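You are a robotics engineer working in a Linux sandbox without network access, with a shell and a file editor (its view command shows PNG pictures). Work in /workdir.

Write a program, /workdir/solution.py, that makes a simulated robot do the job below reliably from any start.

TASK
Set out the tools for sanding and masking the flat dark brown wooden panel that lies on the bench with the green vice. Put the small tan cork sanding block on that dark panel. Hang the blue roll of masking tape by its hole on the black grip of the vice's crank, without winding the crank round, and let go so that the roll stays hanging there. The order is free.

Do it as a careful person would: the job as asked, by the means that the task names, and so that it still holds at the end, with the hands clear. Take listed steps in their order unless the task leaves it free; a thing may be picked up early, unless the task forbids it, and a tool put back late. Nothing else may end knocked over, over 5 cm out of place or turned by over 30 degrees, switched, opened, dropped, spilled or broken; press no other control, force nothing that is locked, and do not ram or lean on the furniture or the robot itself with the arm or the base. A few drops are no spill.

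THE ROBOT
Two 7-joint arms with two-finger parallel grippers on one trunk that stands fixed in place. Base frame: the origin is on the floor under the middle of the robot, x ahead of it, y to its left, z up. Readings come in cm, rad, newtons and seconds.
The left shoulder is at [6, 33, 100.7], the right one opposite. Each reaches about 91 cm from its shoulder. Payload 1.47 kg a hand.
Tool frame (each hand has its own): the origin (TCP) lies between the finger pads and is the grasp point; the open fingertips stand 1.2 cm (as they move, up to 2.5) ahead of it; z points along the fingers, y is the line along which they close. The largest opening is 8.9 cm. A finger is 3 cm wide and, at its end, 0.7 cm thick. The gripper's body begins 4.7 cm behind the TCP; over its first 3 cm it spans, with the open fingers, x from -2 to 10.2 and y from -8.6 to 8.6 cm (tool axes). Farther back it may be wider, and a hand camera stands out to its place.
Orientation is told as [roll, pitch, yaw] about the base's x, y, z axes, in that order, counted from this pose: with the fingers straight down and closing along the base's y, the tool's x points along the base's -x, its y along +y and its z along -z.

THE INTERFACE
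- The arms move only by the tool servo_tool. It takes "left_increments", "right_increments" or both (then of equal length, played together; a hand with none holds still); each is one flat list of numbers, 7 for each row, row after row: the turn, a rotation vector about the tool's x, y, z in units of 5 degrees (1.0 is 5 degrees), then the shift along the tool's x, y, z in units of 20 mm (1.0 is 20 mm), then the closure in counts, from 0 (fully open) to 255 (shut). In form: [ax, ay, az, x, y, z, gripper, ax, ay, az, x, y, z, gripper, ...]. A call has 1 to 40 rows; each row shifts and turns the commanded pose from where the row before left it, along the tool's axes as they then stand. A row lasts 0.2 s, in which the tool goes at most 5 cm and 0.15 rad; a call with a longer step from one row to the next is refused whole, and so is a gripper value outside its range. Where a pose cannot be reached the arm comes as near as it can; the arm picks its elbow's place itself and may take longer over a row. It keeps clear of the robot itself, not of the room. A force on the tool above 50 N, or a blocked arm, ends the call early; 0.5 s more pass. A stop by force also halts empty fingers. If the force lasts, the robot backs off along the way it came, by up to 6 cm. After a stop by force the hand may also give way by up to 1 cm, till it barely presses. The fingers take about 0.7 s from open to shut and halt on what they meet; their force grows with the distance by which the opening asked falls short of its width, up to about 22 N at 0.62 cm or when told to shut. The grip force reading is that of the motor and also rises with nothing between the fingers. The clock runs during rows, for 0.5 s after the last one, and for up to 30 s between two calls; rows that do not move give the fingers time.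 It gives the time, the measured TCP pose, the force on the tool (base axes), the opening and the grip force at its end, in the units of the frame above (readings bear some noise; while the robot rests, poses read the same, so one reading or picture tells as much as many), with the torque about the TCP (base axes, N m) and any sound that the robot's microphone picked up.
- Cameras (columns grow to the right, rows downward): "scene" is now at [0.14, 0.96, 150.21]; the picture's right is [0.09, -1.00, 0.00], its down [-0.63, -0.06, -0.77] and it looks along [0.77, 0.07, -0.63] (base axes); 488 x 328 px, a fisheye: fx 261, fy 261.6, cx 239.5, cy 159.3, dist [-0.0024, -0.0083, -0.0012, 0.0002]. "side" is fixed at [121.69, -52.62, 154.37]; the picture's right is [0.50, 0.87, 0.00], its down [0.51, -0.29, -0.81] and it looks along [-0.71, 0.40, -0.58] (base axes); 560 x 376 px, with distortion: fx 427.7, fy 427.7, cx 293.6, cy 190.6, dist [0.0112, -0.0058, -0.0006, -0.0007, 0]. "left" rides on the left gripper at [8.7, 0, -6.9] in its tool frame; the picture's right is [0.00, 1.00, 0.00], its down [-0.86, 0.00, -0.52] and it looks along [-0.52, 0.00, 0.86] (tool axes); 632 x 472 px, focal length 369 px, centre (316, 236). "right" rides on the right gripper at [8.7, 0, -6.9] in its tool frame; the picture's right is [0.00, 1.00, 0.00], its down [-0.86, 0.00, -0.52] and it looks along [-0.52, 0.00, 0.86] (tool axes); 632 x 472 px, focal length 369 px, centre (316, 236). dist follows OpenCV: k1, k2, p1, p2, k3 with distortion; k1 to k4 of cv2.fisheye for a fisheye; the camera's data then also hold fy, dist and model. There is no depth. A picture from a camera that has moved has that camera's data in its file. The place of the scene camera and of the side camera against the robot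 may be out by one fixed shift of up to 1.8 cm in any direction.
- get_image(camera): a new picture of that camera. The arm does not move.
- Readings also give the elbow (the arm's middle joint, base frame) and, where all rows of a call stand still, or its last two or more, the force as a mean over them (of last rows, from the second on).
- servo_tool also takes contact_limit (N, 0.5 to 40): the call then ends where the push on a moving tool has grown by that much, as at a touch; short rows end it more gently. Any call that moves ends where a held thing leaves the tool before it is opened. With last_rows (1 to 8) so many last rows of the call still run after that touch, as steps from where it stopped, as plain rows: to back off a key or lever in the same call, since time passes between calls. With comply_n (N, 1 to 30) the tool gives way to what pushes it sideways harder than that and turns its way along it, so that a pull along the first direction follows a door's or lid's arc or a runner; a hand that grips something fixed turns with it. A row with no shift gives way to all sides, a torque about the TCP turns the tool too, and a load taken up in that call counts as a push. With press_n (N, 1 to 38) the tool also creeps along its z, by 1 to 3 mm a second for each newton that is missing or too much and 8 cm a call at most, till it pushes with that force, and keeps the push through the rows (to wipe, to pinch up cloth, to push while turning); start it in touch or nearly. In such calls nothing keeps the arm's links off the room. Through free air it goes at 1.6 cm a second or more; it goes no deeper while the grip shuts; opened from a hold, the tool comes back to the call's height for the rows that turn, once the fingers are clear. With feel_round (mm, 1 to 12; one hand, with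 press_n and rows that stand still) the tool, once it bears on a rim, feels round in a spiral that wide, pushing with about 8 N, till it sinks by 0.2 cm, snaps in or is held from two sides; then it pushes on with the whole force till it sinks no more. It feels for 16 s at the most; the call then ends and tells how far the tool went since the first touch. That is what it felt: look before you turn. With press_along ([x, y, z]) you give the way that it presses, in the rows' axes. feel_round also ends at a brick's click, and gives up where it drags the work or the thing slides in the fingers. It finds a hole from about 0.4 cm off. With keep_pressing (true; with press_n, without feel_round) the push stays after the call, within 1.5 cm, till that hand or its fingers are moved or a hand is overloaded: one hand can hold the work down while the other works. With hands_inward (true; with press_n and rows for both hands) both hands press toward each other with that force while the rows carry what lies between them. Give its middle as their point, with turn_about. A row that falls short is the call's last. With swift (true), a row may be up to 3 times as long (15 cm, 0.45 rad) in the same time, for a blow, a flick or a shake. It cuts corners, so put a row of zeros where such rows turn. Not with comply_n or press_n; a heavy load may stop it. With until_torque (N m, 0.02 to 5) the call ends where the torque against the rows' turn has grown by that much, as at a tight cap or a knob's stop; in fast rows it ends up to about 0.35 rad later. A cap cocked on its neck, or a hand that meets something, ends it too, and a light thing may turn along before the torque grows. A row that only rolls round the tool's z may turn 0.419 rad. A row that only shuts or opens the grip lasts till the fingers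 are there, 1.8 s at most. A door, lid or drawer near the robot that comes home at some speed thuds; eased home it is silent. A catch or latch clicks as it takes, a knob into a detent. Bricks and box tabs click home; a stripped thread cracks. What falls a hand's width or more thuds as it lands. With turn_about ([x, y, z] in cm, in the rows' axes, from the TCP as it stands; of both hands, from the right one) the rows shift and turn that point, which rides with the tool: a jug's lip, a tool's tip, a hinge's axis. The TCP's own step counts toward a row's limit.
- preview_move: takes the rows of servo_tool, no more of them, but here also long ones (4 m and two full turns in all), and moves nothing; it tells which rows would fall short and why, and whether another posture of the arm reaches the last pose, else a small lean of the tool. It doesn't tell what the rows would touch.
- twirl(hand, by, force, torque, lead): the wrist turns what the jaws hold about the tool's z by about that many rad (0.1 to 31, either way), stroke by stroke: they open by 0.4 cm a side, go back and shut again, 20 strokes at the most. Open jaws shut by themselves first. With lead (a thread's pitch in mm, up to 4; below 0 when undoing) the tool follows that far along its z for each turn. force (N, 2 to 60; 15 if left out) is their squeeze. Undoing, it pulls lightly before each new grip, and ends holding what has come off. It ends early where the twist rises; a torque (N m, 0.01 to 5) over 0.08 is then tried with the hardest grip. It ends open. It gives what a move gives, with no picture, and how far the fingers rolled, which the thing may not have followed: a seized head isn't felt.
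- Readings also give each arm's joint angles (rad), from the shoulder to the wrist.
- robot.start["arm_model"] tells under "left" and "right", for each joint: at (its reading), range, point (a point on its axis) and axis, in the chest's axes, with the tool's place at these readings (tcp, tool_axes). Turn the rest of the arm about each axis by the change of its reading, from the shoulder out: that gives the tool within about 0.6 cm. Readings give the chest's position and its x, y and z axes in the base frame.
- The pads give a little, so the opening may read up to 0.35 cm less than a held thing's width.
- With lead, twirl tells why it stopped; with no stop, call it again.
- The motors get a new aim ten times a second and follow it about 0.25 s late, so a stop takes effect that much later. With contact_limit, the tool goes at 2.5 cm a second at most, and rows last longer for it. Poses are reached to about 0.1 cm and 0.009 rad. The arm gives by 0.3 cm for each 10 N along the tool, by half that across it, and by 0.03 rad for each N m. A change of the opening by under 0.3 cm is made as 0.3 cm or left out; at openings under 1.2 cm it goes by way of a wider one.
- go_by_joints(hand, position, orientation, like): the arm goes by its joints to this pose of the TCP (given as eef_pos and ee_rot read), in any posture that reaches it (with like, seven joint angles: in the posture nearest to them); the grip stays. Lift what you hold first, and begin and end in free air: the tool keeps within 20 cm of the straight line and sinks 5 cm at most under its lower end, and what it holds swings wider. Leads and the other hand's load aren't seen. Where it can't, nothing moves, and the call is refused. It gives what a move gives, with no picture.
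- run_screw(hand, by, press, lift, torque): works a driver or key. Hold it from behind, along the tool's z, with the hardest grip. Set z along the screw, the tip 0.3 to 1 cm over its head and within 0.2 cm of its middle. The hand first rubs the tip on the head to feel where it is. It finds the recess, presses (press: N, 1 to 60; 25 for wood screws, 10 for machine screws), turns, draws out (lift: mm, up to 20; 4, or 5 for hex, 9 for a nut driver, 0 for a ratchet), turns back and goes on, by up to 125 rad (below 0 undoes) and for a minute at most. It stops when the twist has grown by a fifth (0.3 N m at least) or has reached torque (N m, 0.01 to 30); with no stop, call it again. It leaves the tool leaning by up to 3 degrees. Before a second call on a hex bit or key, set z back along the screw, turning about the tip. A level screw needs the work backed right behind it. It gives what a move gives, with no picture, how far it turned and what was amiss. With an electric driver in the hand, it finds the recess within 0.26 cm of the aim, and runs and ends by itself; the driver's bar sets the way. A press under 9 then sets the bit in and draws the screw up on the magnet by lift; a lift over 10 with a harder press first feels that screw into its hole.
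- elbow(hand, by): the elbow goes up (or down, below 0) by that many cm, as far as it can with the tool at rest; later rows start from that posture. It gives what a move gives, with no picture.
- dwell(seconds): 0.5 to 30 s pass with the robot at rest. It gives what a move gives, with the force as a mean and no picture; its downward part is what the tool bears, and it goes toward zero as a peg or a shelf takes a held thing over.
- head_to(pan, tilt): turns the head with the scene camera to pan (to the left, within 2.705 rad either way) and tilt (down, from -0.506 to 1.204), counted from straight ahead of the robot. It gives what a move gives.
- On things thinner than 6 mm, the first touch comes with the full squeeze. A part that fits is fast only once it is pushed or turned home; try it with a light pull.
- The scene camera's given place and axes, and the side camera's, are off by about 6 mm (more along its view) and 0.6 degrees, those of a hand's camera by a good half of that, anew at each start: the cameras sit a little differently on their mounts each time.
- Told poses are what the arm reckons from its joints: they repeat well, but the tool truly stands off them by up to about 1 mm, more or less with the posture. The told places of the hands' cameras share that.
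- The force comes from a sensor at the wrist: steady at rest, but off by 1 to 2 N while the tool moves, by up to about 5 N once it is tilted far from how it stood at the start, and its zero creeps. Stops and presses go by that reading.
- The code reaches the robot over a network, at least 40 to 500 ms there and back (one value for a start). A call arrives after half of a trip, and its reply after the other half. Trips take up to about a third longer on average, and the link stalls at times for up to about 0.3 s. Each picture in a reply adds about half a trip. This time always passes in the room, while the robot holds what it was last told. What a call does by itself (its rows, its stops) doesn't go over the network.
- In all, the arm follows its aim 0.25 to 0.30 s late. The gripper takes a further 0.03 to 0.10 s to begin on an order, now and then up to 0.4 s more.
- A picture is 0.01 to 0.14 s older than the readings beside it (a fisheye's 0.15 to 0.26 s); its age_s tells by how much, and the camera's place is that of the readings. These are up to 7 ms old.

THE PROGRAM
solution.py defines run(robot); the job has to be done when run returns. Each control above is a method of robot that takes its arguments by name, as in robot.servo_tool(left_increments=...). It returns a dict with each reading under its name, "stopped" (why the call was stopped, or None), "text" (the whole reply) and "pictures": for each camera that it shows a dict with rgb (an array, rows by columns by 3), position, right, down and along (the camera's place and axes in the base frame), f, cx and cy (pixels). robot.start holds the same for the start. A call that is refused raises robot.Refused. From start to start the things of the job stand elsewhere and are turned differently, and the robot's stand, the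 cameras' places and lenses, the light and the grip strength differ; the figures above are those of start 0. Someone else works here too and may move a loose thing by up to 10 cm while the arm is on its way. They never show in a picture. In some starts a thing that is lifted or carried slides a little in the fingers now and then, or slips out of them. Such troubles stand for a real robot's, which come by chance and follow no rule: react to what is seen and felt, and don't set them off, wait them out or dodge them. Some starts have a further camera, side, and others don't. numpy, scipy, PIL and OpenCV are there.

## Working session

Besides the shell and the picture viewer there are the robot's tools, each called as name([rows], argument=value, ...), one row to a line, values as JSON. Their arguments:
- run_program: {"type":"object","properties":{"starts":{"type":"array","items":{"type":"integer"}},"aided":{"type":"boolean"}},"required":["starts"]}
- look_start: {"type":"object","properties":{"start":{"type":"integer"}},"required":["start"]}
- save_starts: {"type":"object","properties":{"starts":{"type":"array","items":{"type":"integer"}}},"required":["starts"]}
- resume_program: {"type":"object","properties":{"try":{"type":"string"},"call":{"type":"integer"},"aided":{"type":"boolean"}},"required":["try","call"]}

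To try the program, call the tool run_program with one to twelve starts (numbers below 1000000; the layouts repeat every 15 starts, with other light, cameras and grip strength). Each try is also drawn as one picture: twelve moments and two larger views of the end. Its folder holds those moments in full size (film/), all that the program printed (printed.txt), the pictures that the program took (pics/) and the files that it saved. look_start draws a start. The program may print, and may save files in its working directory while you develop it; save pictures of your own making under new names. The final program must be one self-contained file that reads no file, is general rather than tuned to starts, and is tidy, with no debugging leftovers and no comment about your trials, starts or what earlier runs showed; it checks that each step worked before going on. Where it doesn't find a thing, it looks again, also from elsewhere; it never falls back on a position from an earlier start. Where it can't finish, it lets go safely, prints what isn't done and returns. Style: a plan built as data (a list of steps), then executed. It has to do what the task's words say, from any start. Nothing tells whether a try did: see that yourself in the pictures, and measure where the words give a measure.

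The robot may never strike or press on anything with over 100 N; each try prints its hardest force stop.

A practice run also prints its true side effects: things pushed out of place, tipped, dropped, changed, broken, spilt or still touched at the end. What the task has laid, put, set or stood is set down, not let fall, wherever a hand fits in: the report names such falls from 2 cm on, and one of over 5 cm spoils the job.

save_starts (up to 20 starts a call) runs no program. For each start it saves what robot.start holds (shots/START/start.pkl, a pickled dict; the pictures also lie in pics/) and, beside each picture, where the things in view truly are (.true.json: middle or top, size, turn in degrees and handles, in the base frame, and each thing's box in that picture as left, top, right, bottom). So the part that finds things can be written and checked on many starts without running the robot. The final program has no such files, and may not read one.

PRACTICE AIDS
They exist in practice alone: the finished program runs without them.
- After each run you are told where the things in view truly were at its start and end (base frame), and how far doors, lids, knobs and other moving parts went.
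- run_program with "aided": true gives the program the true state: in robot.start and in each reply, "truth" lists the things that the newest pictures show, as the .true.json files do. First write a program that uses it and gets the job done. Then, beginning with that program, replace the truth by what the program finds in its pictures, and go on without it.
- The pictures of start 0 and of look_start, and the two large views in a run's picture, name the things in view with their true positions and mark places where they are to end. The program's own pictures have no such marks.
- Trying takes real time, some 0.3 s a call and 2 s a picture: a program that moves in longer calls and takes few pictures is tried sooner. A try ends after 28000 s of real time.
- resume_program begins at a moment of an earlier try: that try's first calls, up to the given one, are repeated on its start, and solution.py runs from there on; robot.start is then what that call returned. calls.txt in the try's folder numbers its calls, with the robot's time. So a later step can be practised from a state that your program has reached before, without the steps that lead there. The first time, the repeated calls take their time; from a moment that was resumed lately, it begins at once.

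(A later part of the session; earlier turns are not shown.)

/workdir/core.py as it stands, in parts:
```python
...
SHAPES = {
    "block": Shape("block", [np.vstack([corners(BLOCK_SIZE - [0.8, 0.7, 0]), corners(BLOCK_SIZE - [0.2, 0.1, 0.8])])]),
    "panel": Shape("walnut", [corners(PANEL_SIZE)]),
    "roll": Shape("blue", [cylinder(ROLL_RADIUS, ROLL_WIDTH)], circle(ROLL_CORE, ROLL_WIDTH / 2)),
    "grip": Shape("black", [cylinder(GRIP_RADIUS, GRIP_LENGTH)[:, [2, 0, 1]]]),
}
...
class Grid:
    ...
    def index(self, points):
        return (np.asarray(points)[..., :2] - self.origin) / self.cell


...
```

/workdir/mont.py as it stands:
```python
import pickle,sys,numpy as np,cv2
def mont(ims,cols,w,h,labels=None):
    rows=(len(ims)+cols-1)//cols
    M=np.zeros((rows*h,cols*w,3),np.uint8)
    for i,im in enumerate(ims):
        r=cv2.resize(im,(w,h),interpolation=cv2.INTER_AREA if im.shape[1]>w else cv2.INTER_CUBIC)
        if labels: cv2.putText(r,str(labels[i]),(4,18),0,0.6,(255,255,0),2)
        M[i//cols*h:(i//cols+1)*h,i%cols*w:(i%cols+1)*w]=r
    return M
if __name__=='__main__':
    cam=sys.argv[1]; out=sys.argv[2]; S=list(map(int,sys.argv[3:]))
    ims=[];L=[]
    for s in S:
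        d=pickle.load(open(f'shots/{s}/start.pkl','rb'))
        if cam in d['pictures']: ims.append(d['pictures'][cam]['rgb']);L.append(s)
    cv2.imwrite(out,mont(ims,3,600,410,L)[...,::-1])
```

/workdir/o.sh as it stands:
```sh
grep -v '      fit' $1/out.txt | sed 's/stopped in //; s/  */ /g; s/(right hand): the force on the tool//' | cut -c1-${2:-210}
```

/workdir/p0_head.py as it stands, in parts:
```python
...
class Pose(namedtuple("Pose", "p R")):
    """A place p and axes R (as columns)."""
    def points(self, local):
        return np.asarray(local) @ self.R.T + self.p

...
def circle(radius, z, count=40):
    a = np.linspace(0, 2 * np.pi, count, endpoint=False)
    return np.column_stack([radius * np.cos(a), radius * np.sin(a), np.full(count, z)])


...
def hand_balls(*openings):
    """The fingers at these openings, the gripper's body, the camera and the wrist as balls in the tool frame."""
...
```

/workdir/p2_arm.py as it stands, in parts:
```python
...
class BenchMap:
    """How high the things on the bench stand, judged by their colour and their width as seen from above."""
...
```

run_program(starts=[0,1,3,4,5,10], aided=true)

```text
start 0: the program ran to its end; ended at 117 s after 59 calls; force stops 0; side effects: none; picture: runs/009_start0/film.png
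truly, at the start (base frame, cm): cork sanding block middle [56.5, -15.2, 89.7], turned 141.0 degrees; walnut top panel middle [78.0, -39.1, 88.9], turned -90.0 degrees; masking tape middle [70.0, 0.6, 89.2], turned -54.0 degrees; bench vice crank middle [44.9, 15.0, 97.3], turned to 0.0 degrees (shut 0.0, open 2400.0); bench vice jaw middle [52.8, 15.0, 95.4], slid to 0.0 (shut 0.0, open 6.0); wooden dowel middle [53.5, -34.4, 88.7], turned -90.0 degrees; parts bin middle [57.5, -35.1, 91.6], turned -90.0 degrees; wooden dowel middle [57.0, -35.5, 88.7], turned -90.0 degrees; wooden dowel middle [60.5, -35.7, 88.7], turned -90.0 degrees; brass spike middle [53.5, -45.5, 89.5], turned -90.0 degrees; parts bin middle [57.5, -45.6, 91.6], turned -90.0 degrees; brass spike middle [57.0, -45.6, 89.5], turned -90.0 degrees
truly, at the end (base frame, cm): cork sanding block middle [76.5, -39.0, 91.5], turned 90.0 degrees; walnut top panel middle [78.0, -39.1, 88.9], turned -90.0 degrees; masking tape middle [43.5, 14.9, 97.3], turned -91.0 degrees; rubber foot middle [53.5, -56.1, 88.8], turned -90.0 degrees; brass spike middle [53.5, -45.5, 89.5], turned -90.0 degrees; parts bin middle [57.5, -56.1, 91.6], turned -90.0 degrees; parts bin middle [57.5, -45.6, 91.6], turned -90.0 degrees; brass spike middle [57.0, -45.6, 89.5], turned -90.0 degrees; rubber foot middle [57.0, -56.7, 88.8], turned -90.0 degrees
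truly, parts that move: bench vice crank turns from 0 (shut) to 2400 (open) degrees: 0 at the start, 0 to 0 on the way, 0 at the end; bench vice jaw slides from 0 (shut) to 60 (open) mm: 0 at the start, 0 to 0 on the way, 0 at the end
Done: get ready and find the vice
Done: put the cork block on the dark panel
Done: hang the roll of tape on the crank's grip
Done: take the hands clear

start 1: the program ran to its end; ended at 108 s after 59 calls; force stops 0; side effects: none; picture: runs/009_start1/film.png
truly, at the start (base frame, cm): cork sanding block middle [79.8, -7.1, 89.7], turned -121.0 degrees; walnut top panel middle [77.4, -30.4, 88.9], turned 76.0 degrees; masking tape middle [59.7, -7.9, 89.2], turned 103.0 degrees; bench vice crank middle [44.9, 20.0, 97.3], turned to 0.0 degrees (shut 0.0, open 2400.0); bench vice jaw middle [52.8, 20.0, 95.4], slid to 0.0 (shut 0.0, open 6.0); wooden dowel middle [53.5, -26.6, 88.7], turned -90.0 degrees; parts bin middle [57.5, -27.3, 91.6], turned -90.0 degrees; wooden dowel middle [57.0, -27.7, 88.7], turned -90.0 degrees; brass spike middle [53.5, -37.7, 89.5], turned -90.0 degrees; wooden dowel middle [60.5, -27.9, 88.7], turned -90.0 degrees; parts bin middle [57.5, -37.8, 91.6], turned -90.0 degrees; brass spike middle [57.0, -37.8, 89.5], turned -90.0 degrees; brass spike middle [60.5, -37.6, 89.5], turned -90.0 degrees
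truly, at the end (base frame, cm): cork sanding block middle [77.1, -30.5, 91.5], turned -60.0 degrees; walnut top panel middle [77.4, -30.4, 88.9], turned 76.0 degrees; masking tape middle [43.8, 20.0, 97.3], turned 90.0 degrees; bench vice crank middle [44.9, 20.0, 97.3], turned to 0.0 degrees (shut 0.0, open 2400.0); bench vice jaw middle [52.8, 20.0, 95.4], slid to 0.0 (shut 0.0, open 6.0)
truly, parts that move: bench vice crank turns from 0 (shut) to 2400 (open) degrees: 0 at the start, 0 to 0 on the way, 0 at the end; bench vice jaw slides from 0 (shut) to 60 (open) mm: 0 at the start, 0 to 0 on the way, 0 at the end; first woofer screw slides from 0 (shut) to 14 (open) mm: 0 at the start, 0 to 0 on the way, 0 at the end; fourth woofer screw slides from 0 (shut) to 14 (open) mm: 0 at the start, 0 to 0 on the way, 0 at the end
Done: get ready and find the vice
Done: put the cork block on the dark panel
Done: hang the roll of tape on the crank's grip
While trying to take the hands clear: the right arm fell short of its aim
While making safe: the right arm fell short of its aim
While trying to take the hands clear: the right arm fell short of its aim
NOT DONE: take the hands clear

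start 3: the program ran to its end; ended at 124 s after 69 calls; force stops 0; side effects: none; picture: runs/009_start3/film.png
truly, at the start (base frame, cm): cork sanding block middle [84.7, -14.6, 89.7], turned -124.0 degrees; walnut top panel middle [86.4, -44.7, 88.9], turned 93.0 degrees; masking tape middle [68.2, 2.0, 89.2], turned 87.0 degrees; bench vice crank middle [49.9, 15.0, 97.3], turned to 0.0 degrees (shut 0.0, open 2400.0); bench vice jaw middle [57.8, 15.0, 95.4], slid to 0.0 (shut 0.0, open 6.0); wooden dowel middle [58.5, -31.2, 88.7], turned -90.0 degrees; parts bin middle [62.5, -31.9, 91.6], turned -90.0 degrees; wooden dowel middle [62.0, -32.3, 88.7], turned -90.0 degrees; wooden dowel middle [65.5, -32.5, 88.7], turned -90.0 degrees; parts bin middle [62.5, -42.4, 91.6], turned -90.0 degrees; rubber foot middle [58.5, -52.9, 88.8], turned -90.0 degrees; parts bin middle [62.5, -52.9, 91.6], turned -90.0 degrees; rubber foot middle [62.0, -53.5, 88.8], turned -90.0 degrees
truly, at the end (base frame, cm): cork sanding block middle [85.9, -44.9, 91.5], turned -74.0 degrees; walnut top panel middle [86.4, -44.7, 88.9], turned 93.0 degrees; masking tape middle [48.6, 15.0, 97.3], turned 88.0 degrees; rubber foot middle [58.5, -52.9, 88.8], turned -90.0 degrees
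truly, parts that move: bench vice crank turns from 0 (shut) to 2400 (open) degrees: 0 at the start, 0 to 0 on the way, 0 at the end; bench vice jaw slides from 0 (shut) to 60 (open) mm: 0 at the start, 0 to 0 on the way, 0 at the end; fourth woofer screw slides from 0 (shut) to 14 (open) mm: 0 at the start, 0 to 0 on the way, 0 at the end; third woofer screw slides from 0 (shut) to 14 (open) mm: 0 at the start, 0 to 0 on the way, 0 at the end
Done: get ready and find the vice
Done: put the cork block on the dark panel
While trying to hang the roll of tape on the crank's grip: the roll has moved
Done: hang the roll of tape on the crank's grip
Done: take the hands clear

start 4: the program ran to its end; ended at 153 s after 83 calls; force stops 0; side effects: none; picture: runs/009_start4/film.png
truly, at the start (base frame, cm): cork sanding block middle [65.8, -61.2, 89.7], turned 4.0 degrees; walnut top panel middle [32.5, -84.7, 88.9], turned -124.0 degrees; masking tape middle [52.2, -44.3, 89.2], turned -55.0 degrees; bench vice crank middle [49.4, -21.1, 97.3], turned to 0.0 degrees (shut 0.0, open 2400.0); parts bin middle [30.0, -58.4, 91.6], turned -135.0 degrees; wooden dowel middle [27.7, -55.1, 88.7], turned -135.0 degrees; wooden dowel middle [29.4, -58.3, 88.7], turned -135.0 degrees; wooden dowel middle [31.7, -60.9, 88.7], turned -135.0 degrees; bench vice jaw middle [55.0, -26.7, 95.4], slid to 0.0 (shut 0.0, open 6.0); parts bin middle [22.6, -65.8, 91.6], turned -135.0 degrees; brass spike middle [19.8, -62.9, 89.5], turned -135.0 degrees; brass spike middle [22.2, -65.5, 89.5], turned -135.0 degrees; brass spike middle [24.8, -67.8, 89.5], turned -135.0 degrees; parts bin middle [15.1, -73.3, 91.6], turned -135.0 degrees; rubber foot middle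 [12.3, -70.4, 88.8], turned -135.0 degrees; rubber foot middle [14.4, -73.3, 88.8], turned -135.0 degrees
truly, at the end (base frame, cm): cork sanding block middle [32.7, -84.9, 91.5], turned 11.0 degrees; walnut top panel middle [32.5, -84.7, 88.9], turned -124.0 degrees; masking tape middle [48.6, -20.3, 97.2], turned -137.0 degrees; parts bin middle [30.0, -58.4, 91.6], turned -135.0 degrees; wooden dowel middle [27.7, -55.1, 88.7], turned -135.0 degrees; wooden dowel middle [29.4, -58.3, 88.7], turned -135.0 degrees; wooden dowel middle [31.7, -60.9, 88.7], turned -135.0 degrees; parts bin middle [22.6, -65.8, 91.6], turned -135.0 degrees; brass spike middle [24.8, -67.8, 89.5], turned -135.0 degrees; brass spike middle [22.2, -65.5, 89.5], turned -135.0 degrees; brass spike middle [19.8, -62.9, 89.5], turned -135.0 degrees
truly, parts that move: bench vice crank turns from 0 (shut) to 2400 (open) degrees: 0 at the start, 0 to 0 on the way, 0 at the end; bench vice jaw slides from 0 (shut) to 60 (open) mm: 0 at the start, 0 to 0 on the way, 0 at the end; fourth woofer screw slides from 0 (shut) to 14 (open) mm: 0 at the start, 0 to 0 on the way, 0 at the end; first woofer screw slides from 0 (shut) to 14 (open) mm: 0 at the start, 0 to 0 on the way, 0 at the end; second woofer screw slides from 0 (shut) to 14 (open) mm: 0 at the start, 0 to 0 on the way, 0 at the end; third woofer screw slides from 0 (shut) to 14 (open) mm: 0 at the start, 0 to 0 on the way, 0 at the end; arbor press ram slides from 0 (shut) to 48 (open) mm: -0 at the start, -0 to -0 on the way, -0 at the end; arbor press lever turns from 0 (shut) to 75 (open) degrees: -0 at the start, -0 to -0 on the way, -0 at the end
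Done: get ready and find the vice
While trying to put the cork block on the dark panel: the block is no longer there
Done: put the cork block on the dark panel
Done: hang the roll of tape on the crank's grip
Done: take the hands clear

start 5: the program ran to its end; ended at 118 s after 59 calls; force stops 0; side effects: none; picture: runs/009_start5/film.png
truly, at the start (base frame, cm): cork sanding block middle [82.1, 2.7, 89.7], turned 79.0 degrees; walnut top panel middle [78.7, -16.8, 88.9], turned 96.0 degrees; masking tape middle [59.2, -3.6, 89.2], turned 62.0 degrees; bench vice crank middle [44.9, 20.0, 97.3], turned to 0.0 degrees (shut 0.0, open 2400.0); bench vice jaw middle [52.8, 20.0, 95.4], slid to 0.0 (shut 0.0, open 6.0); wooden dowel middle [53.5, -17.5, 88.7], turned -90.0 degrees; parts bin middle [57.5, -18.2, 91.6], turned -90.0 degrees; wooden dowel middle [57.0, -18.6, 88.7], turned -90.0 degrees; brass spike middle [53.5, -28.6, 89.5], turned -90.0 degrees; parts bin middle [57.5, -28.7, 91.6], turned -90.0 degrees; brass spike middle [57.0, -28.7, 89.5], turned -90.0 degrees; wooden dowel middle [60.5, -18.8, 88.7], turned -90.0 degrees; brass spike middle [60.5, -28.5, 89.5], turned -90.0 degrees; rubber foot middle [53.5, -39.2, 88.8], turned -90.0 degrees; parts bin middle [57.5, -39.2, 91.6], turned -90.0 degrees; rubber foot middle [57.0, -39.8, 88.8], turned -90.0 degrees
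truly, at the end (base frame, cm): cork sanding block middle [78.4, -16.6, 91.5], turned 111.0 degrees; walnut top panel middle [78.7, -16.8, 88.9], turned 96.0 degrees; masking tape middle [43.4, 20.0, 97.2], turned 95.0 degrees; bench vice crank middle [44.9, 20.0, 97.3], turned to 0.0 degrees (shut 0.0, open 2400.0); bench vice jaw middle [52.8, 20.0, 95.4], slid to 0.0 (shut 0.0, open 6.0); wooden dowel middle [53.5, -17.5, 88.7], turned -90.0 degrees
truly, parts that move: bench vice crank turns from 0 (shut) to 2400 (open) degrees: 0 at the start, 0 to 0 on the way, 0 at the end; bench vice jaw slides from 0 (shut) to 60 (open) mm: 0 at the start, 0 to 0 on the way, 0 at the end
Done: get ready and find the vice
Done: put the cork block on the dark panel
Done: hang the roll of tape on the crank's grip
While trying to take the hands clear: the right arm fell short of its aim
While trying to take the hands clear: the right arm fell short of its aim
NOT DONE: take the hands clear

start 10: the program ran to its end; ended at 143 s after 71 calls; force stops 0; side effects: none; picture: runs/009_start10/film.png
truly, at the start (base frame, cm): cork sanding block middle [93.1, -12.4, 89.7], turned 98.0 degrees; walnut top panel middle [77.1, -33.6, 88.9], turned 99.0 degrees; masking tape middle [68.8, -9.4, 89.2], turned -133.0 degrees; bench vice crank middle [44.9, 15.0, 97.3], turned to 0.0 degrees (shut 0.0, open 2400.0); bench vice jaw middle [52.8, 15.0, 95.4], slid to 0.0 (shut 0.0, open 6.0); wooden dowel middle [53.5, -23.7, 88.7], turned -90.0 degrees; parts bin middle [57.5, -24.4, 91.6], turned -90.0 degrees; wooden dowel middle [57.0, -24.8, 88.7], turned -90.0 degrees; brass spike middle [53.5, -34.8, 89.5], turned -90.0 degrees; wooden dowel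 middle [60.5, -25.0, 88.7], turned -90.0 degrees; parts bin middle [57.5, -34.9, 91.6], turned -90.0 degrees; brass spike middle [57.0, -34.9, 89.5], turned -90.0 degrees; brass spike middle [60.5, -34.7, 89.5], turned -90.0 degrees
truly, at the end (base frame, cm): cork sanding block middle [77.0, -33.5, 91.5], turned 23.0 degrees; walnut top panel middle [77.1, -33.6, 88.9], turned 99.0 degrees; masking tape middle [43.7, 15.0, 97.3], turned -91.0 degrees; rubber foot middle [53.5, -45.4, 88.8], turned -90.0 degrees; parts bin middle [57.5, -45.4, 91.6], turned -90.0 degrees; rubber foot middle [57.0, -46.0, 88.8], turned -90.0 degrees
truly, parts that move: bench vice crank turns from 0 (shut) to 2400 (open) degrees: 0 at the start, 0 to 0 on the way, 0 at the end; bench vice jaw slides from 0 (shut) to 60 (open) mm: 0 at the start, 0 to 0 on the way, 0 at the end
Done: get ready and find the vice
Done: put the cork block on the dark panel
While trying to hang the roll of tape on the crank's grip: the roll has moved
Done: hang the roll of tape on the crank's grip
Done: take the hands clear
```

```bash
cd /workdir && sh o.sh runs/009_start5 | tail -28 | cut -c1-180; sh o.sh runs/009_start4 | grep -A32 'pick_up block' | head -60 | cut -c1-200
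```

```text
 move t=78.6 r p=[63.44 -5.82 94.25] yl=[ 1.05 -0. ] q=[ 0.46 0.61 -0.02 1.27 0.01 1.27 -0.61] F=[0.3, -0.1, 0.0] w=4.56 err [ 0.09 0.04 -0.05] top 94.3
 move t=81.0 r p=[63.33 -5.89 90.78] yl=[1.05 0. ] q=[ 0.46 0.61 -0.02 1.36 0.01 1.17 -0.61] F=[0.3, -0.1, 0.2] w=4.56 err [-0.02 -0.03 -0.02] top 90.8
 grip 0 2.04
 move t=84.3 r p=[63.33 -5.85 93.32] yl=[1.05 0.01] q=[ 0.45 0.6 -0.01 1.31 0.01 1.23 -0.62] F=[0.1, -0.5, -1.3] w=2.04 err [0.01 0.05 0. ] top 93.3
 look 17 [('cork', [78.4, -16.6, 91.5], 111.0, 0), ('waln', [78.7, -16.8, 88.9], 96.0, 0), ('mask', [59.4, -3.6, 91.7], 61.0, 0)]
 hold [ 0.17 -4.34 1.54] tilt 0.01
== carry_to_grip 5.5
 move t=94.6 r p=[33.8 15.39 99.12] yl=[0.01 1.58] q=[ 0.53 0.71 1.14 2.11 -2.04 2.03 2.33] F=[-0.3, -0.7, -1.6] w=2.04 err [-0.03 -0.01 -0.09] top 99.2
 look 18 [('cork', [78.4, -16.6, 91.5], 111.0, 0), ('waln', [78.7, -16.8, 88.9], 96.0, 0), ('mask', [35.4, 20.0, 99.1], 124.0, 90)]
 hold [ 0.17 -4.36 1.53] tilt 0.0
 move t=96.6 r p=[33.93 15.41 99.21] yl=[0.01 1.57] q=[ 0.53 0.71 1.14 2.1 -2.03 2.03 2.33] F=[0.0, -0.4, -1.4] w=2.04 err [ 0.09 0.03 -0.02] top 99.2
== hang_on_grip 5.7
 move t=100.7 r p=[41.85 15.52 99.23] yl=[0.01 1.57] q=[ 0.41 0.7 1.08 2.06 -2.15 1.86 2.28] F=[-0.2, -0.5, -1.5] w=2.04 err [0.01 0.05 0. ] top 99.2
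 look 19 [('cork', [78.4, -16.6, 91.5], 111.0, 0), ('waln', [78.7, -16.8, 88.9], 96.0, 0), ('mask', [43.3, 20.1, 99.2], 52.0, 90)]
 hold [ 0.17 -4.39 1.41] tilt 0.0
 move t=105.0 r p=[41.9 15.49 97.16] yl=[0.01 1.57] q=[ 0.44 0.74 1.04 2.05 -2.17 1.88 2.32] F=[0.5, -0.7, 0.0] w=2.04 row 13  changed by as much as was asked; the err [-0.07 0.06 
 grip 4.0 4.0
 move t=110.9 r p=[32.87 15.28 97.11] yl=[0.01 1.57] q=[ 0.58 0.75 1.11 2.11 -2.03 2.06 2.38] F=[0.4, -0.7, 0.0] w=4.0 err [-0.03 -0.11 -0.05] top 97.2
== check_hanging 5.8
 look 20 [('cork', [78.4, -16.6, 91.5], 111.0, 0), ('waln', [78.7, -16.8, 88.9], 96.0, 0), ('mask', [43.4, 20.0, 97.2], 95.0, 90)]
>>> Done: hang the roll of tape on the crank's grip
== clear_hands 5.8
 move t=116.3 r p=[ 32.8 15.36 107.66] yl=[0.01 1.57] q=[ 0.41 0.54 1.31 2.08 -1.94 1.96 2.19] F=[0.5, -0.3, 0.1] w=4.0 err [ -0.07 0.08 -14.34] top 122.0
>>> While trying to take the hands clear: the right arm fell short of its aim
== clear_hands 5.9
 move t=117.6 r p=[ 32.8 15.36 107.65] yl=[0.01 1.57] q=[ 0.41 0.54 1.31 2.08 -1.94 1.96 2.19] F=[0.6, -0.3, 0.0] w=4.0 err [ 0. 0. -14.35] top 122.0
>>> While trying to take the hands clear: the right arm fell short of its aim
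>>> NOT DONE: take the hands clear
== pick_up block 4.8
 grasp right 1.7 [ 65.84 -59.18 91.02] [-1.49 0.68] 8.88 [0.74 0. 2.28]
 grip 8.88 8.88
 move t=52.5 r p=[ 65.92 -59.15 101.05] yl=[-1.49 0.67] q=[-0.25 0.45 0.04 1.47 -0.74 1.12 1.58] F=[-0.4, 0.1, -0.1] w=8.88 err [0.08 0.03 0.03] top 119.0
 look 11 [('cork', [65.8, -61.2, 89.7], 4.0, 0), ('waln', [32.5, -84.7, 88.9], -124.0, 0), ('mask', [52.2, -44.3, 89.2], -55.0, 0)]
 move t=54.4 r p=[ 65.72 -59.24 94.84] yl=[-1.48 0.68] q=[-0.24 0.5 0.01 1.57 -0.79 1. 1.67] F=[-0.3, 0.1, 0.2] w=8.88 err [-0.04 -0. 0.02] top 94.8
 look 12 [('cork', [60.0, -54.0, 89.7], 2.0, 0), ('waln', [32.5, -84.7, 88.9], -124.0, 0), ('mask', [52.2, -44.3, 89.2], -55.0, 0)]
>>> While trying to put the cork block on the dark panel: the block is no longer there
 move t=56.4 r p=[ 65.71 -59.22 102.84] yl=[-1.48 0.68] q=[-0.23 0.44 0.02 1.45 -0.72 1.15 1.54] F=[-0.5, 0.1, 0.0] w=8.88 err [-0.01 0.02 0. ] top 102.8
== locate panel 5.3
 move t=64.0 r p=[ 15.11 -105.88 118.03] yl=[-1.44 0.75] q=[-1.17 0.43 -0.38 1.22 0.24 0.78 -0.13] F=[-0.5, 0.0, 0.1] w=8.88 err [-0.04 -0.05 -0.07] top 118.1
 swing True t=65.2 r p=[ 15.18 -105.86 118.11] yl=[-1.45 0.75] q=[-1.42 0.41 -0.04 1.23 0.02 0.76 -0.01] F=[-0.5, 0.0, 0.5] w=8.88 
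 look 13 [('cork', [60.0, -54.0, 89.7], 2.0, 0), ('waln', [32.5, -84.7, 88.9], -124.0, 0), ('mask', [52.2, -44.3, 89.2], -55.0, 0)]
 survey [] {'roll': (([ 52.38, -44.46, 89.25]), 0), 'grip': (([ 48.11, -19.86, 100. ]), -46), 'block': (([ 65.93, -61.23, 89.7 ]), -265)}
 swing True t=67.6 r p=[ 53.62 -60.59 129.18] yl=[-0.53 0.8 ] q=[-0.52 -0.23 -0.01 1.72 -0.01 0.85 0.01] F=[-0.3, 0.1, 0.4] w=8.88 
 look 14 [('cork', [60.0, -54.0, 89.7], 2.0, 0), ('waln', [32.5, -84.7, 88.9], -124.0, 0), ('mask', [52.2, -44.3, 89.2], -55.0, 0)]
 survey ['block', 'roll'] {'roll': (([ 52.28, -44.41, 89.25]), 0), 'grip': (([ 48.11, -19.86, 100. ]), -46), 'block': (([ 60.12, -54.12, 89.7 ]), -268)}
 swing True t=69.5 r p=[ 31.95 -81.59 129.2 ] yl=[-1.08 0.8 ] q=[-1.03 -0.22 -0.04 1.71 -0.01 0.85 0.01] F=[-0.9, -0.1, 0.4] w=8.88 
 look 15 [('cork', [60.0, -54.0, 89.7], 2.0, 0), ('waln', [32.5, -84.7, 88.9], -124.0, 0), ('mask', [52.2, -44.3, 89.2], -55.0, 0)]
 survey ['panel'] {'roll': (([ 52.28, -44.41, 89.25]), 0), 'grip': (([ 48.11, -19.86, 100. ]), -46), 'block': (([ 60.12, -54.12, 89.7 ]), -268), 'panel': (([ 32.87, -84.88, 88.9 ]), 56)}
 swing True t=71.3 r p=[ 29.45 -78.42 119. ] yl=[-1.09 0.65] q=[-0.68 -0.36 -0.34 2.02 -0.21 0.82 0.14] F=[-0.4, 0.0, 0.1] w=8.88 
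 look 16 [('cork', [60.0, -54.0, 89.7], 2.0, 0), ('waln', [32.5, -84.7, 88.9], -124.0, 0), ('mask', [52.2, -44.3, 89.2], -55.0, 0)]
 survey ['panel'] {'roll': (([ 52.28, -44.41, 89.25]), 0), 'grip': (([ 48.11, -19.86, 100. ]), -46), 'block': (([ 60.12, -54.12, 89.7 ]), -268), 'panel': (([ 32.74, -84.65, 88.9 ]), 56)}
== locate block 6.9
 swing True t=74.5 r p=[ 53.26 -51.59 119.04] yl=[-0.37 0.65] q=[ 0.12 -0.39 -0.4 2.02 -0.25 0.83 0.17] F=[-0.6, -0.1, 0.3] w=8.88 
 look 17 [('cork', [60.0, -54.0, 89.7], 2.0, 0), ('waln', [32.5, -84.7, 88.9], -124.0, 0), ('mask', [52.2, -44.3, 89.2], -55.0, 0)]
 survey ['block', 'roll'] {'roll': (([ 52.28, -44.37, 89.25]), 0), 'grip': (([ 48.11, -19.86, 100. ]), -46), 'panel': (([ 32.74, -84.65, 88.9 ]), 56), 'block': (([ 60.09, -54.02, 89.7 ]), -268)}
== choose_arm block 7.3
== pick_up block 7.4
 grasp right 0.0 [ 60.09 -54.02 90.53] [-1.53 0. ] 8.88 [0. 0. 0.83]
 grip 8.88 8.88
 move t=81.6 r p=[ 60.06 -54.01 100.5 ] yl=[-1.54 0.01] q=[-0.08 0.39 -0.37 1.46 0.13 1.33 1.08] F=[-0.3, 0.0, 0.2] w=8.88 err [-0.03 0.01 -0.03] top 119.0
 look 19 [('cork', [60.0, -54.0, 89.7], 2.0, 0), ('waln', [32.5, -84.7, 88.9], -124.0, 0), ('mask', [52.2, -44.3, 89.2], -55.0, 0)]
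 move t=83.3 r p=[ 60.08 -53.97 94.28] yl=[-1.53 -0. ] q=[-0.07 0.41 -0.36 1.6 0.15 1.16 1.06] F=[0.0, 0.4, 0.4] w=8.88 err [ 0.01 0.09 -0.05] top 94.3
 look 20 [('cork', [60.0, -54.0, 89.7], 2.0, 0), ('waln', [32.5, -84.7, 88.9], -124.0, 0), ('mask', [52.2, -44.3, 89.2], -55.0, 0)]
 move t=84.8 r p=[ 60.16 -54.08 94.04] yl=[-1.55 -0. ] q=[-0.07 0.41 -0.36 1.6 0.16 1.15 1.07] F=[-0.2, 0.0, 0.3] w=8.88 err [ 0.02 -0.03 0.02] top 94.0
 move t=86.9 r p=[ 60.07 -54.05 90.52] yl=[-1.55 -0. ] q=[-0.08 0.44 -0.35 1.66 0.17 1.06 1.06] F=[-0.3, -0.1, 0.3] w=8.88 err [-0.07 0. -0.01] top 90.5
 grip 0 6.21
 move t=90.2 r p=[ 60.1 -54.08 93.02] yl=[-1.55 0. ] q=[-0.07 0.42 -0.36 1.62 0.16 1.13 1.07] F=[-0.4, 0.1, -0.7] w=6.21 err [ 0.02 -0.03 -0.03] top 93.0
 look 21 [('cork', [60.1, -54.1, 92.2], 2.0, 0), ('waln', [32.5, -84.7, 88.9], -124.0, 0), ('mask', [52.2, -44.3, 89.2], -55.0, 0)]
 hold [-0.2 -0.06 1.37] tilt -0.01
== lay_on_panel 7.9
 move t=95.6 r p=[ 32.84 -84.98 95.28] yl=[-1.36 -0.01] q=[-0.67 0.46 -0.54 1.54 0.25 1.22 0.12] F=[-0.4, 0.3, -0.7] w=6.21 err [ 0.12 -0.1 -0.09] top 96.5
 look 22 [('cork', [32.9, -85.0, 94.4], 12.0, 0), ('waln', [32.5, -84.7, 88.9], -124.0, 0), ('mask', [52.2, -44.3, 89.2], -55.0, 0)]
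 hold [-0.31 -0.09 1.43] tilt -0.02
 move t=96.8 r p=[ 32.72 -85.05 94.89] yl=[-1.37 -0.02] q=[-0.68 0.47 -0.54 1.53 0.26 1.23 0.11] F=[-0.3, 0.1, -0.5] w=6.21 err [ 0.01 -0.04 -0.03] top 94.9
 move t=99.0 r p=[ 32.76 -84.96 92.39] yl=[-1.37 -0.02] q=[-0.68 0.49 -0.53 1.58 0.27 1.17 0.1 ] F=[-0.4, 0.1, -0.3] w=6.21 row 6  changed by as much as was asked; the err [0.05 0.05 2.27] top 90.1
 grip 8.88 8.88
== check_on_panel 8.1
 move t=103.8 r p=[ 29.38 -78.07 118.96] yl=[-1.09 0.65] q=[-0.51 -0.4 -0.47 2.02 -0.31 0.84 0.22] F=[-0.5, 0.0, 0.4] w=8.88 err [-0.04 0.05 -0.03] top 119.0
 swing True t=104.8 r p=[ 29.47 -78.08 118.97] yl=[-1.09 0.65] q=[-0.68 -0.37 -0.34 2.02 -0.21 0.83 0.15] F=[-0.6, 0.0, 0.4] w=8.88 
 look 23 [('cork', [32.7, -84.9, 91.5], 11.0, 0), ('waln', [32.5, -84.7, 88.9], -124.0, 0), ('mask', [52.2, -44.3, 89.2], -55.0, 0)]
 survey ['panel', 'block'] {'roll': (([ 52.28, -44.37, 89.25]), 0), 'grip': (([ 48.11, -19.86, 100. ]), -46), 'panel': (([ 32.72, -84.78, 88.9 ]), 56), 'block': (([ 32.93, -84.93, 91.5 ]), -259)}
>>> Done: put the cork block on the dark panel
== measure_grip 8.6
== locate roll 8.6
 swing True t=107.8 r p=[ 45.18 -42.62 118.99] yl=[-0.24 0.65] q=[-0.78 -0.76 0.34 2.26 0.42 0.99 -0.33] F=[-0.4, 0.0, 0.5] w=8.88 
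 look 24 [('cork', [32.7, -84.9, 91.5], 11.0, 0), ('waln', [32.5, -84.7, 88.9], -124.0, 0), ('mask', [52.2, -44.3, 89.2], -55.0, 0)]
 survey ['roll'] {'grip': (([ 48.11, -19.86, 100. ]), -46), 'panel': (([ 32.72, -84.78, 88.9 ]), 56), 'block': (([ 32.93, -84.93, 91.5 ]), -259), 'roll': (([ 52.27, -44.24, 89.25]), 0)}
== choose_arm roll 9.0
```

View /workdir/runs/009_start5/film.png

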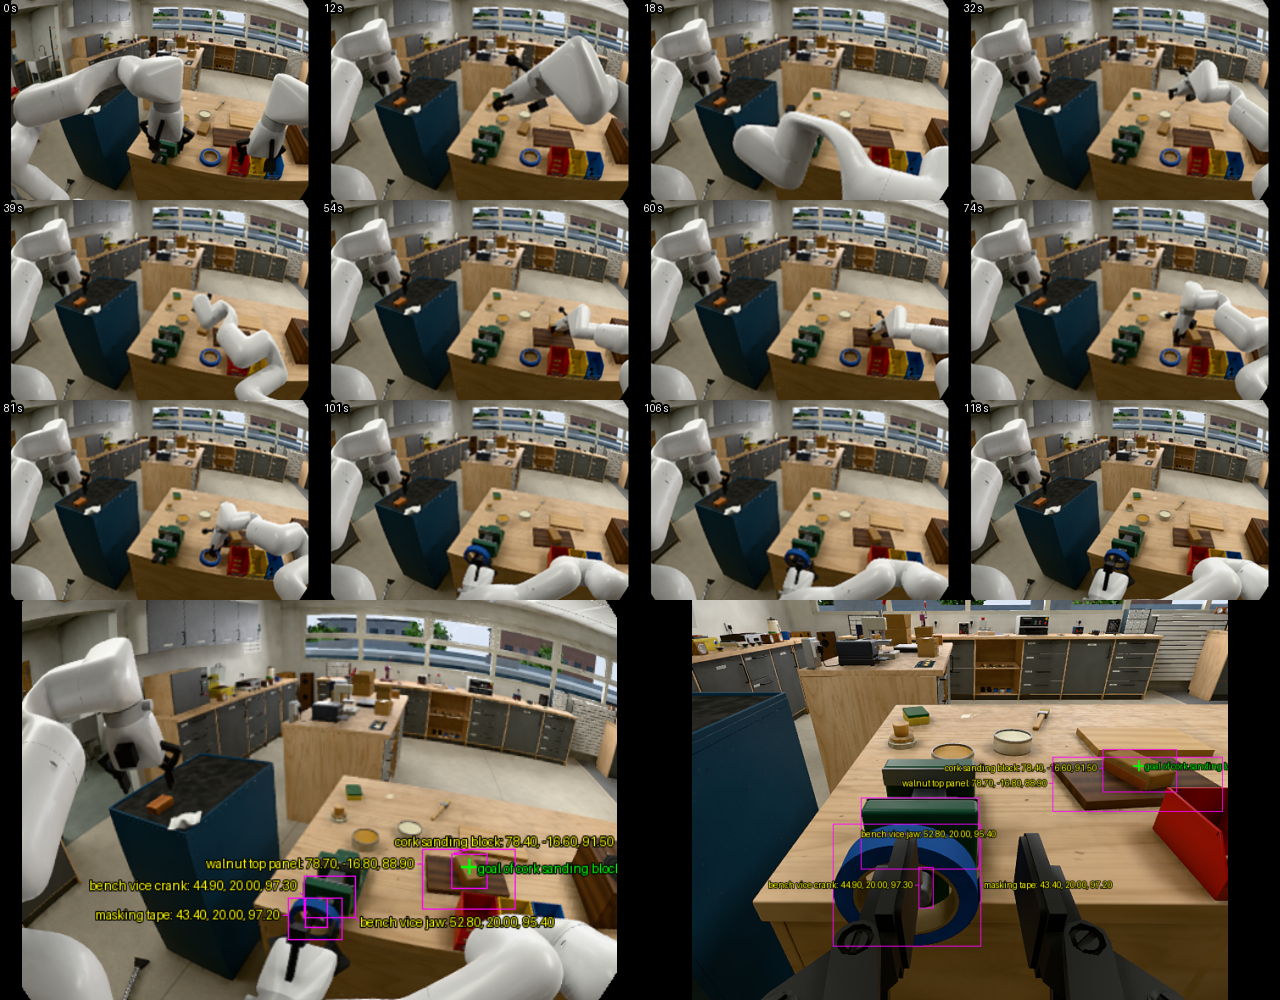

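```bash
cd /workdir && grep -E "look|fit walnut" runs/009_start4/out.txt | cut -c1-70 | head -30; grep -h "fit walnut" runs/009*/out.txt | awk '{print $(NF-2),$NF}' | sort | uniq -c | head -20; cat > showlog.py <<'E'
import pickle,sys,cv2
from mont import mont
def load(run):
    L=pickle.load(open(run+'/log.pkl','rb'))
    for l in L:
        if 'pic' in l: l['pic']['rgb']=cv2.imdecode(l['pic']['rgb'],1)
    return L
def map_image(l):
    import core, numpy as np
    m=core.BenchMap(); m.heights=np.float64(l['heights']); T={k:core.Pose(*v) for k,v in l['things'].items()}
    im=np.zeros(m.grid.size+(3,),np.uint8)
    for h,c in((4.5,(0,160,0)),(7.5,(220,200,0)),(7.6,(70,70,70)),(18,(200,0,0))): im[np.abs(m.heights-h)<0.03]=c
    im=cv2.resize(im,None,fx=3,fy=3,interpolation=0)
    def px(P): return ((m.grid.index(P)[:,::-1]+.5)*3).astype(np.int32)
    for n,p in T.items():
        for h in (core.VICE if n=='grip' else core.SHAPES[n]).hulls: cv2.polylines(im,[cv2.convexHull(px(p.points(h)))],True,(255,255,255))
    for u in px(core.Pose(*l['hand']).points(core.hand_balls(l['opening'])[:,:3])): cv2.circle(im,tuple(map(int,u)),1,(255,0,255),-1)
    c=px(np.mean([p.p for p in T.values()],0)[None])[0]
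    return np.ascontiguousarray(im[max(c[1]-240,0):c[1]+240,max(c[0]-320,0):c[0]+320][::-1,::-1])
if __name__=='__main__':
    ims,tags=[],[]
    for a in sys.argv[1:]:
        run,_,idx=a.partition(':'); L=load('runs/'+run)
        for i,l in enumerate(L):
            if (not idx) or str(i) in idx.split(',') or any(w.isalpha() and w in l['tag'] for w in idx.split(',')):
                ims.append(l['pic']['rgb'] if 'pic' in l else map_image(l)); tags.append(run[9:]+' '+l['tag'])
    n=len(ims); c=3 if n<=6 else 4 if n<=12 else 6; w=1900//c
    cv2.imwrite('v/a.png',mont(ims,c,w,int(w*.747),tags)[...,::-1])
E
python showlog.py 009_start4:2,3,4,5,6,7,8,9,10,13,15,18
```

```text
    look 0 [('cork', [65.8, -61.2, 89.7], 4.0, 0), ('waln', [32.5, -84
    look 1 [('cork', [65.8, -61.2, 89.7], 4.0, 0), ('waln', [32.5, -84
      fit walnut [ 32.78 -84.84  88.9 ] 56 sup 0.97 seen 1.00
      fit walnut [   9.88 -125.32   88.9 ] 45 sup 0.67 seen 0.71
      fit walnut [ 35.   -81.49  88.9 ] 56 sup 0.51 seen 1.00
    look 2 [('cork', [65.8, -61.2, 89.7], 4.0, 0), ('waln', [32.5, -84
      fit walnut [  19.88 -122.79   88.9 ] 45 sup 0.69 seen 1.00
      fit walnut [  23.72 -118.92   88.9 ] 45 sup 0.25 seen 1.00
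      fit walnut [  16.69 -125.95   88.9 ] 45 sup 0.25 seen 1.00
    look 3 [('cork', [65.8, -61.2, 89.7], 4.0, 0), ('waln', [32.5, -84
    look 4 [('cork', [65.8, -61.2, 89.7], 4.0, 0), ('waln', [32.5, -84
    look 5 [('cork', [65.8, -61.2, 89.7], 4.0, 0), ('waln', [32.5, -84
    look 6 [('cork', [65.8, -61.2, 89.7], 4.0, 0), ('waln', [32.5, -84
      fit walnut [  16.45 -116.12   88.9 ] 45 sup 0.56 seen 0.94
      fit walnut [  20.51 -112.02   88.9 ] 45 sup 0.34 seen 0.82
      fit walnut [  14.21 -118.37   88.9 ] 45 sup 0.47 seen 0.94
    look 7 [('cork', [65.8, -61.2, 89.7], 4.0, 0), ('waln', [32.5, -84
    look 8 [('cork', [65.8, -61.2, 89.7], 4.0, 0), ('waln', [32.5, -84
    look 9 [('cork', [65.8, -61.2, 89.7], 4.0, 0), ('waln', [32.5, -84
    look 11 [('cork', [65.8, -61.2, 89.7], 4.0, 0), ('waln', [32.5, -8
    look 12 [('cork', [60.0, -54.0, 89.7], 2.0, 0), ('waln', [32.5, -8
    look 13 [('cork', [60.0, -54.0, 89.7], 2.0, 0), ('waln', [32.5, -8
      fit walnut [  17.46 -117.31   88.9 ] 45 sup 0.51 seen 1.00
      fit walnut [  15.39 -119.39   88.9 ] 45 sup 0.51 seen 1.00
      fit walnut [  20.55 -114.22   88.9 ] 45 sup 0.29 seen 0.96
    look 14 [('cork', [60.0, -54.0, 89.7], 2.0, 0), ('waln', [32.5, -8
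    look 15 [('cork', [60.0, -54.0, 89.7], 2.0, 0), ('waln', [32.5, -8
      fit walnut [ 32.87 -84.88  88.9 ] 56 sup 0.81 seen 1.00
      fit walnut [   9.87 -125.29   88.9 ] 45 sup 0.63 seen 0.72
      fit walnut [ 35.11 -81.56  88.9 ] 56 sup 0.26 seen 1.00
      1 0.07 0.64
      1 0.10 0.69
      1 0.10 1.00
      1 0.16 0.43
      1 0.16 0.94
      1 0.22 0.44
      2 0.25 1.00
      1 0.26 1.00
      1 0.29 0.96
      1 0.30 0.75
      1 0.31 0.71
      1 0.34 0.82
      1 0.35 0.60
      1 0.36 0.61
      1 0.36 0.89
      1 0.38 0.62
      1 0.39 0.64
      1 0.39 1.00
      1 0.44 1.00
      1 0.45 0.61
```

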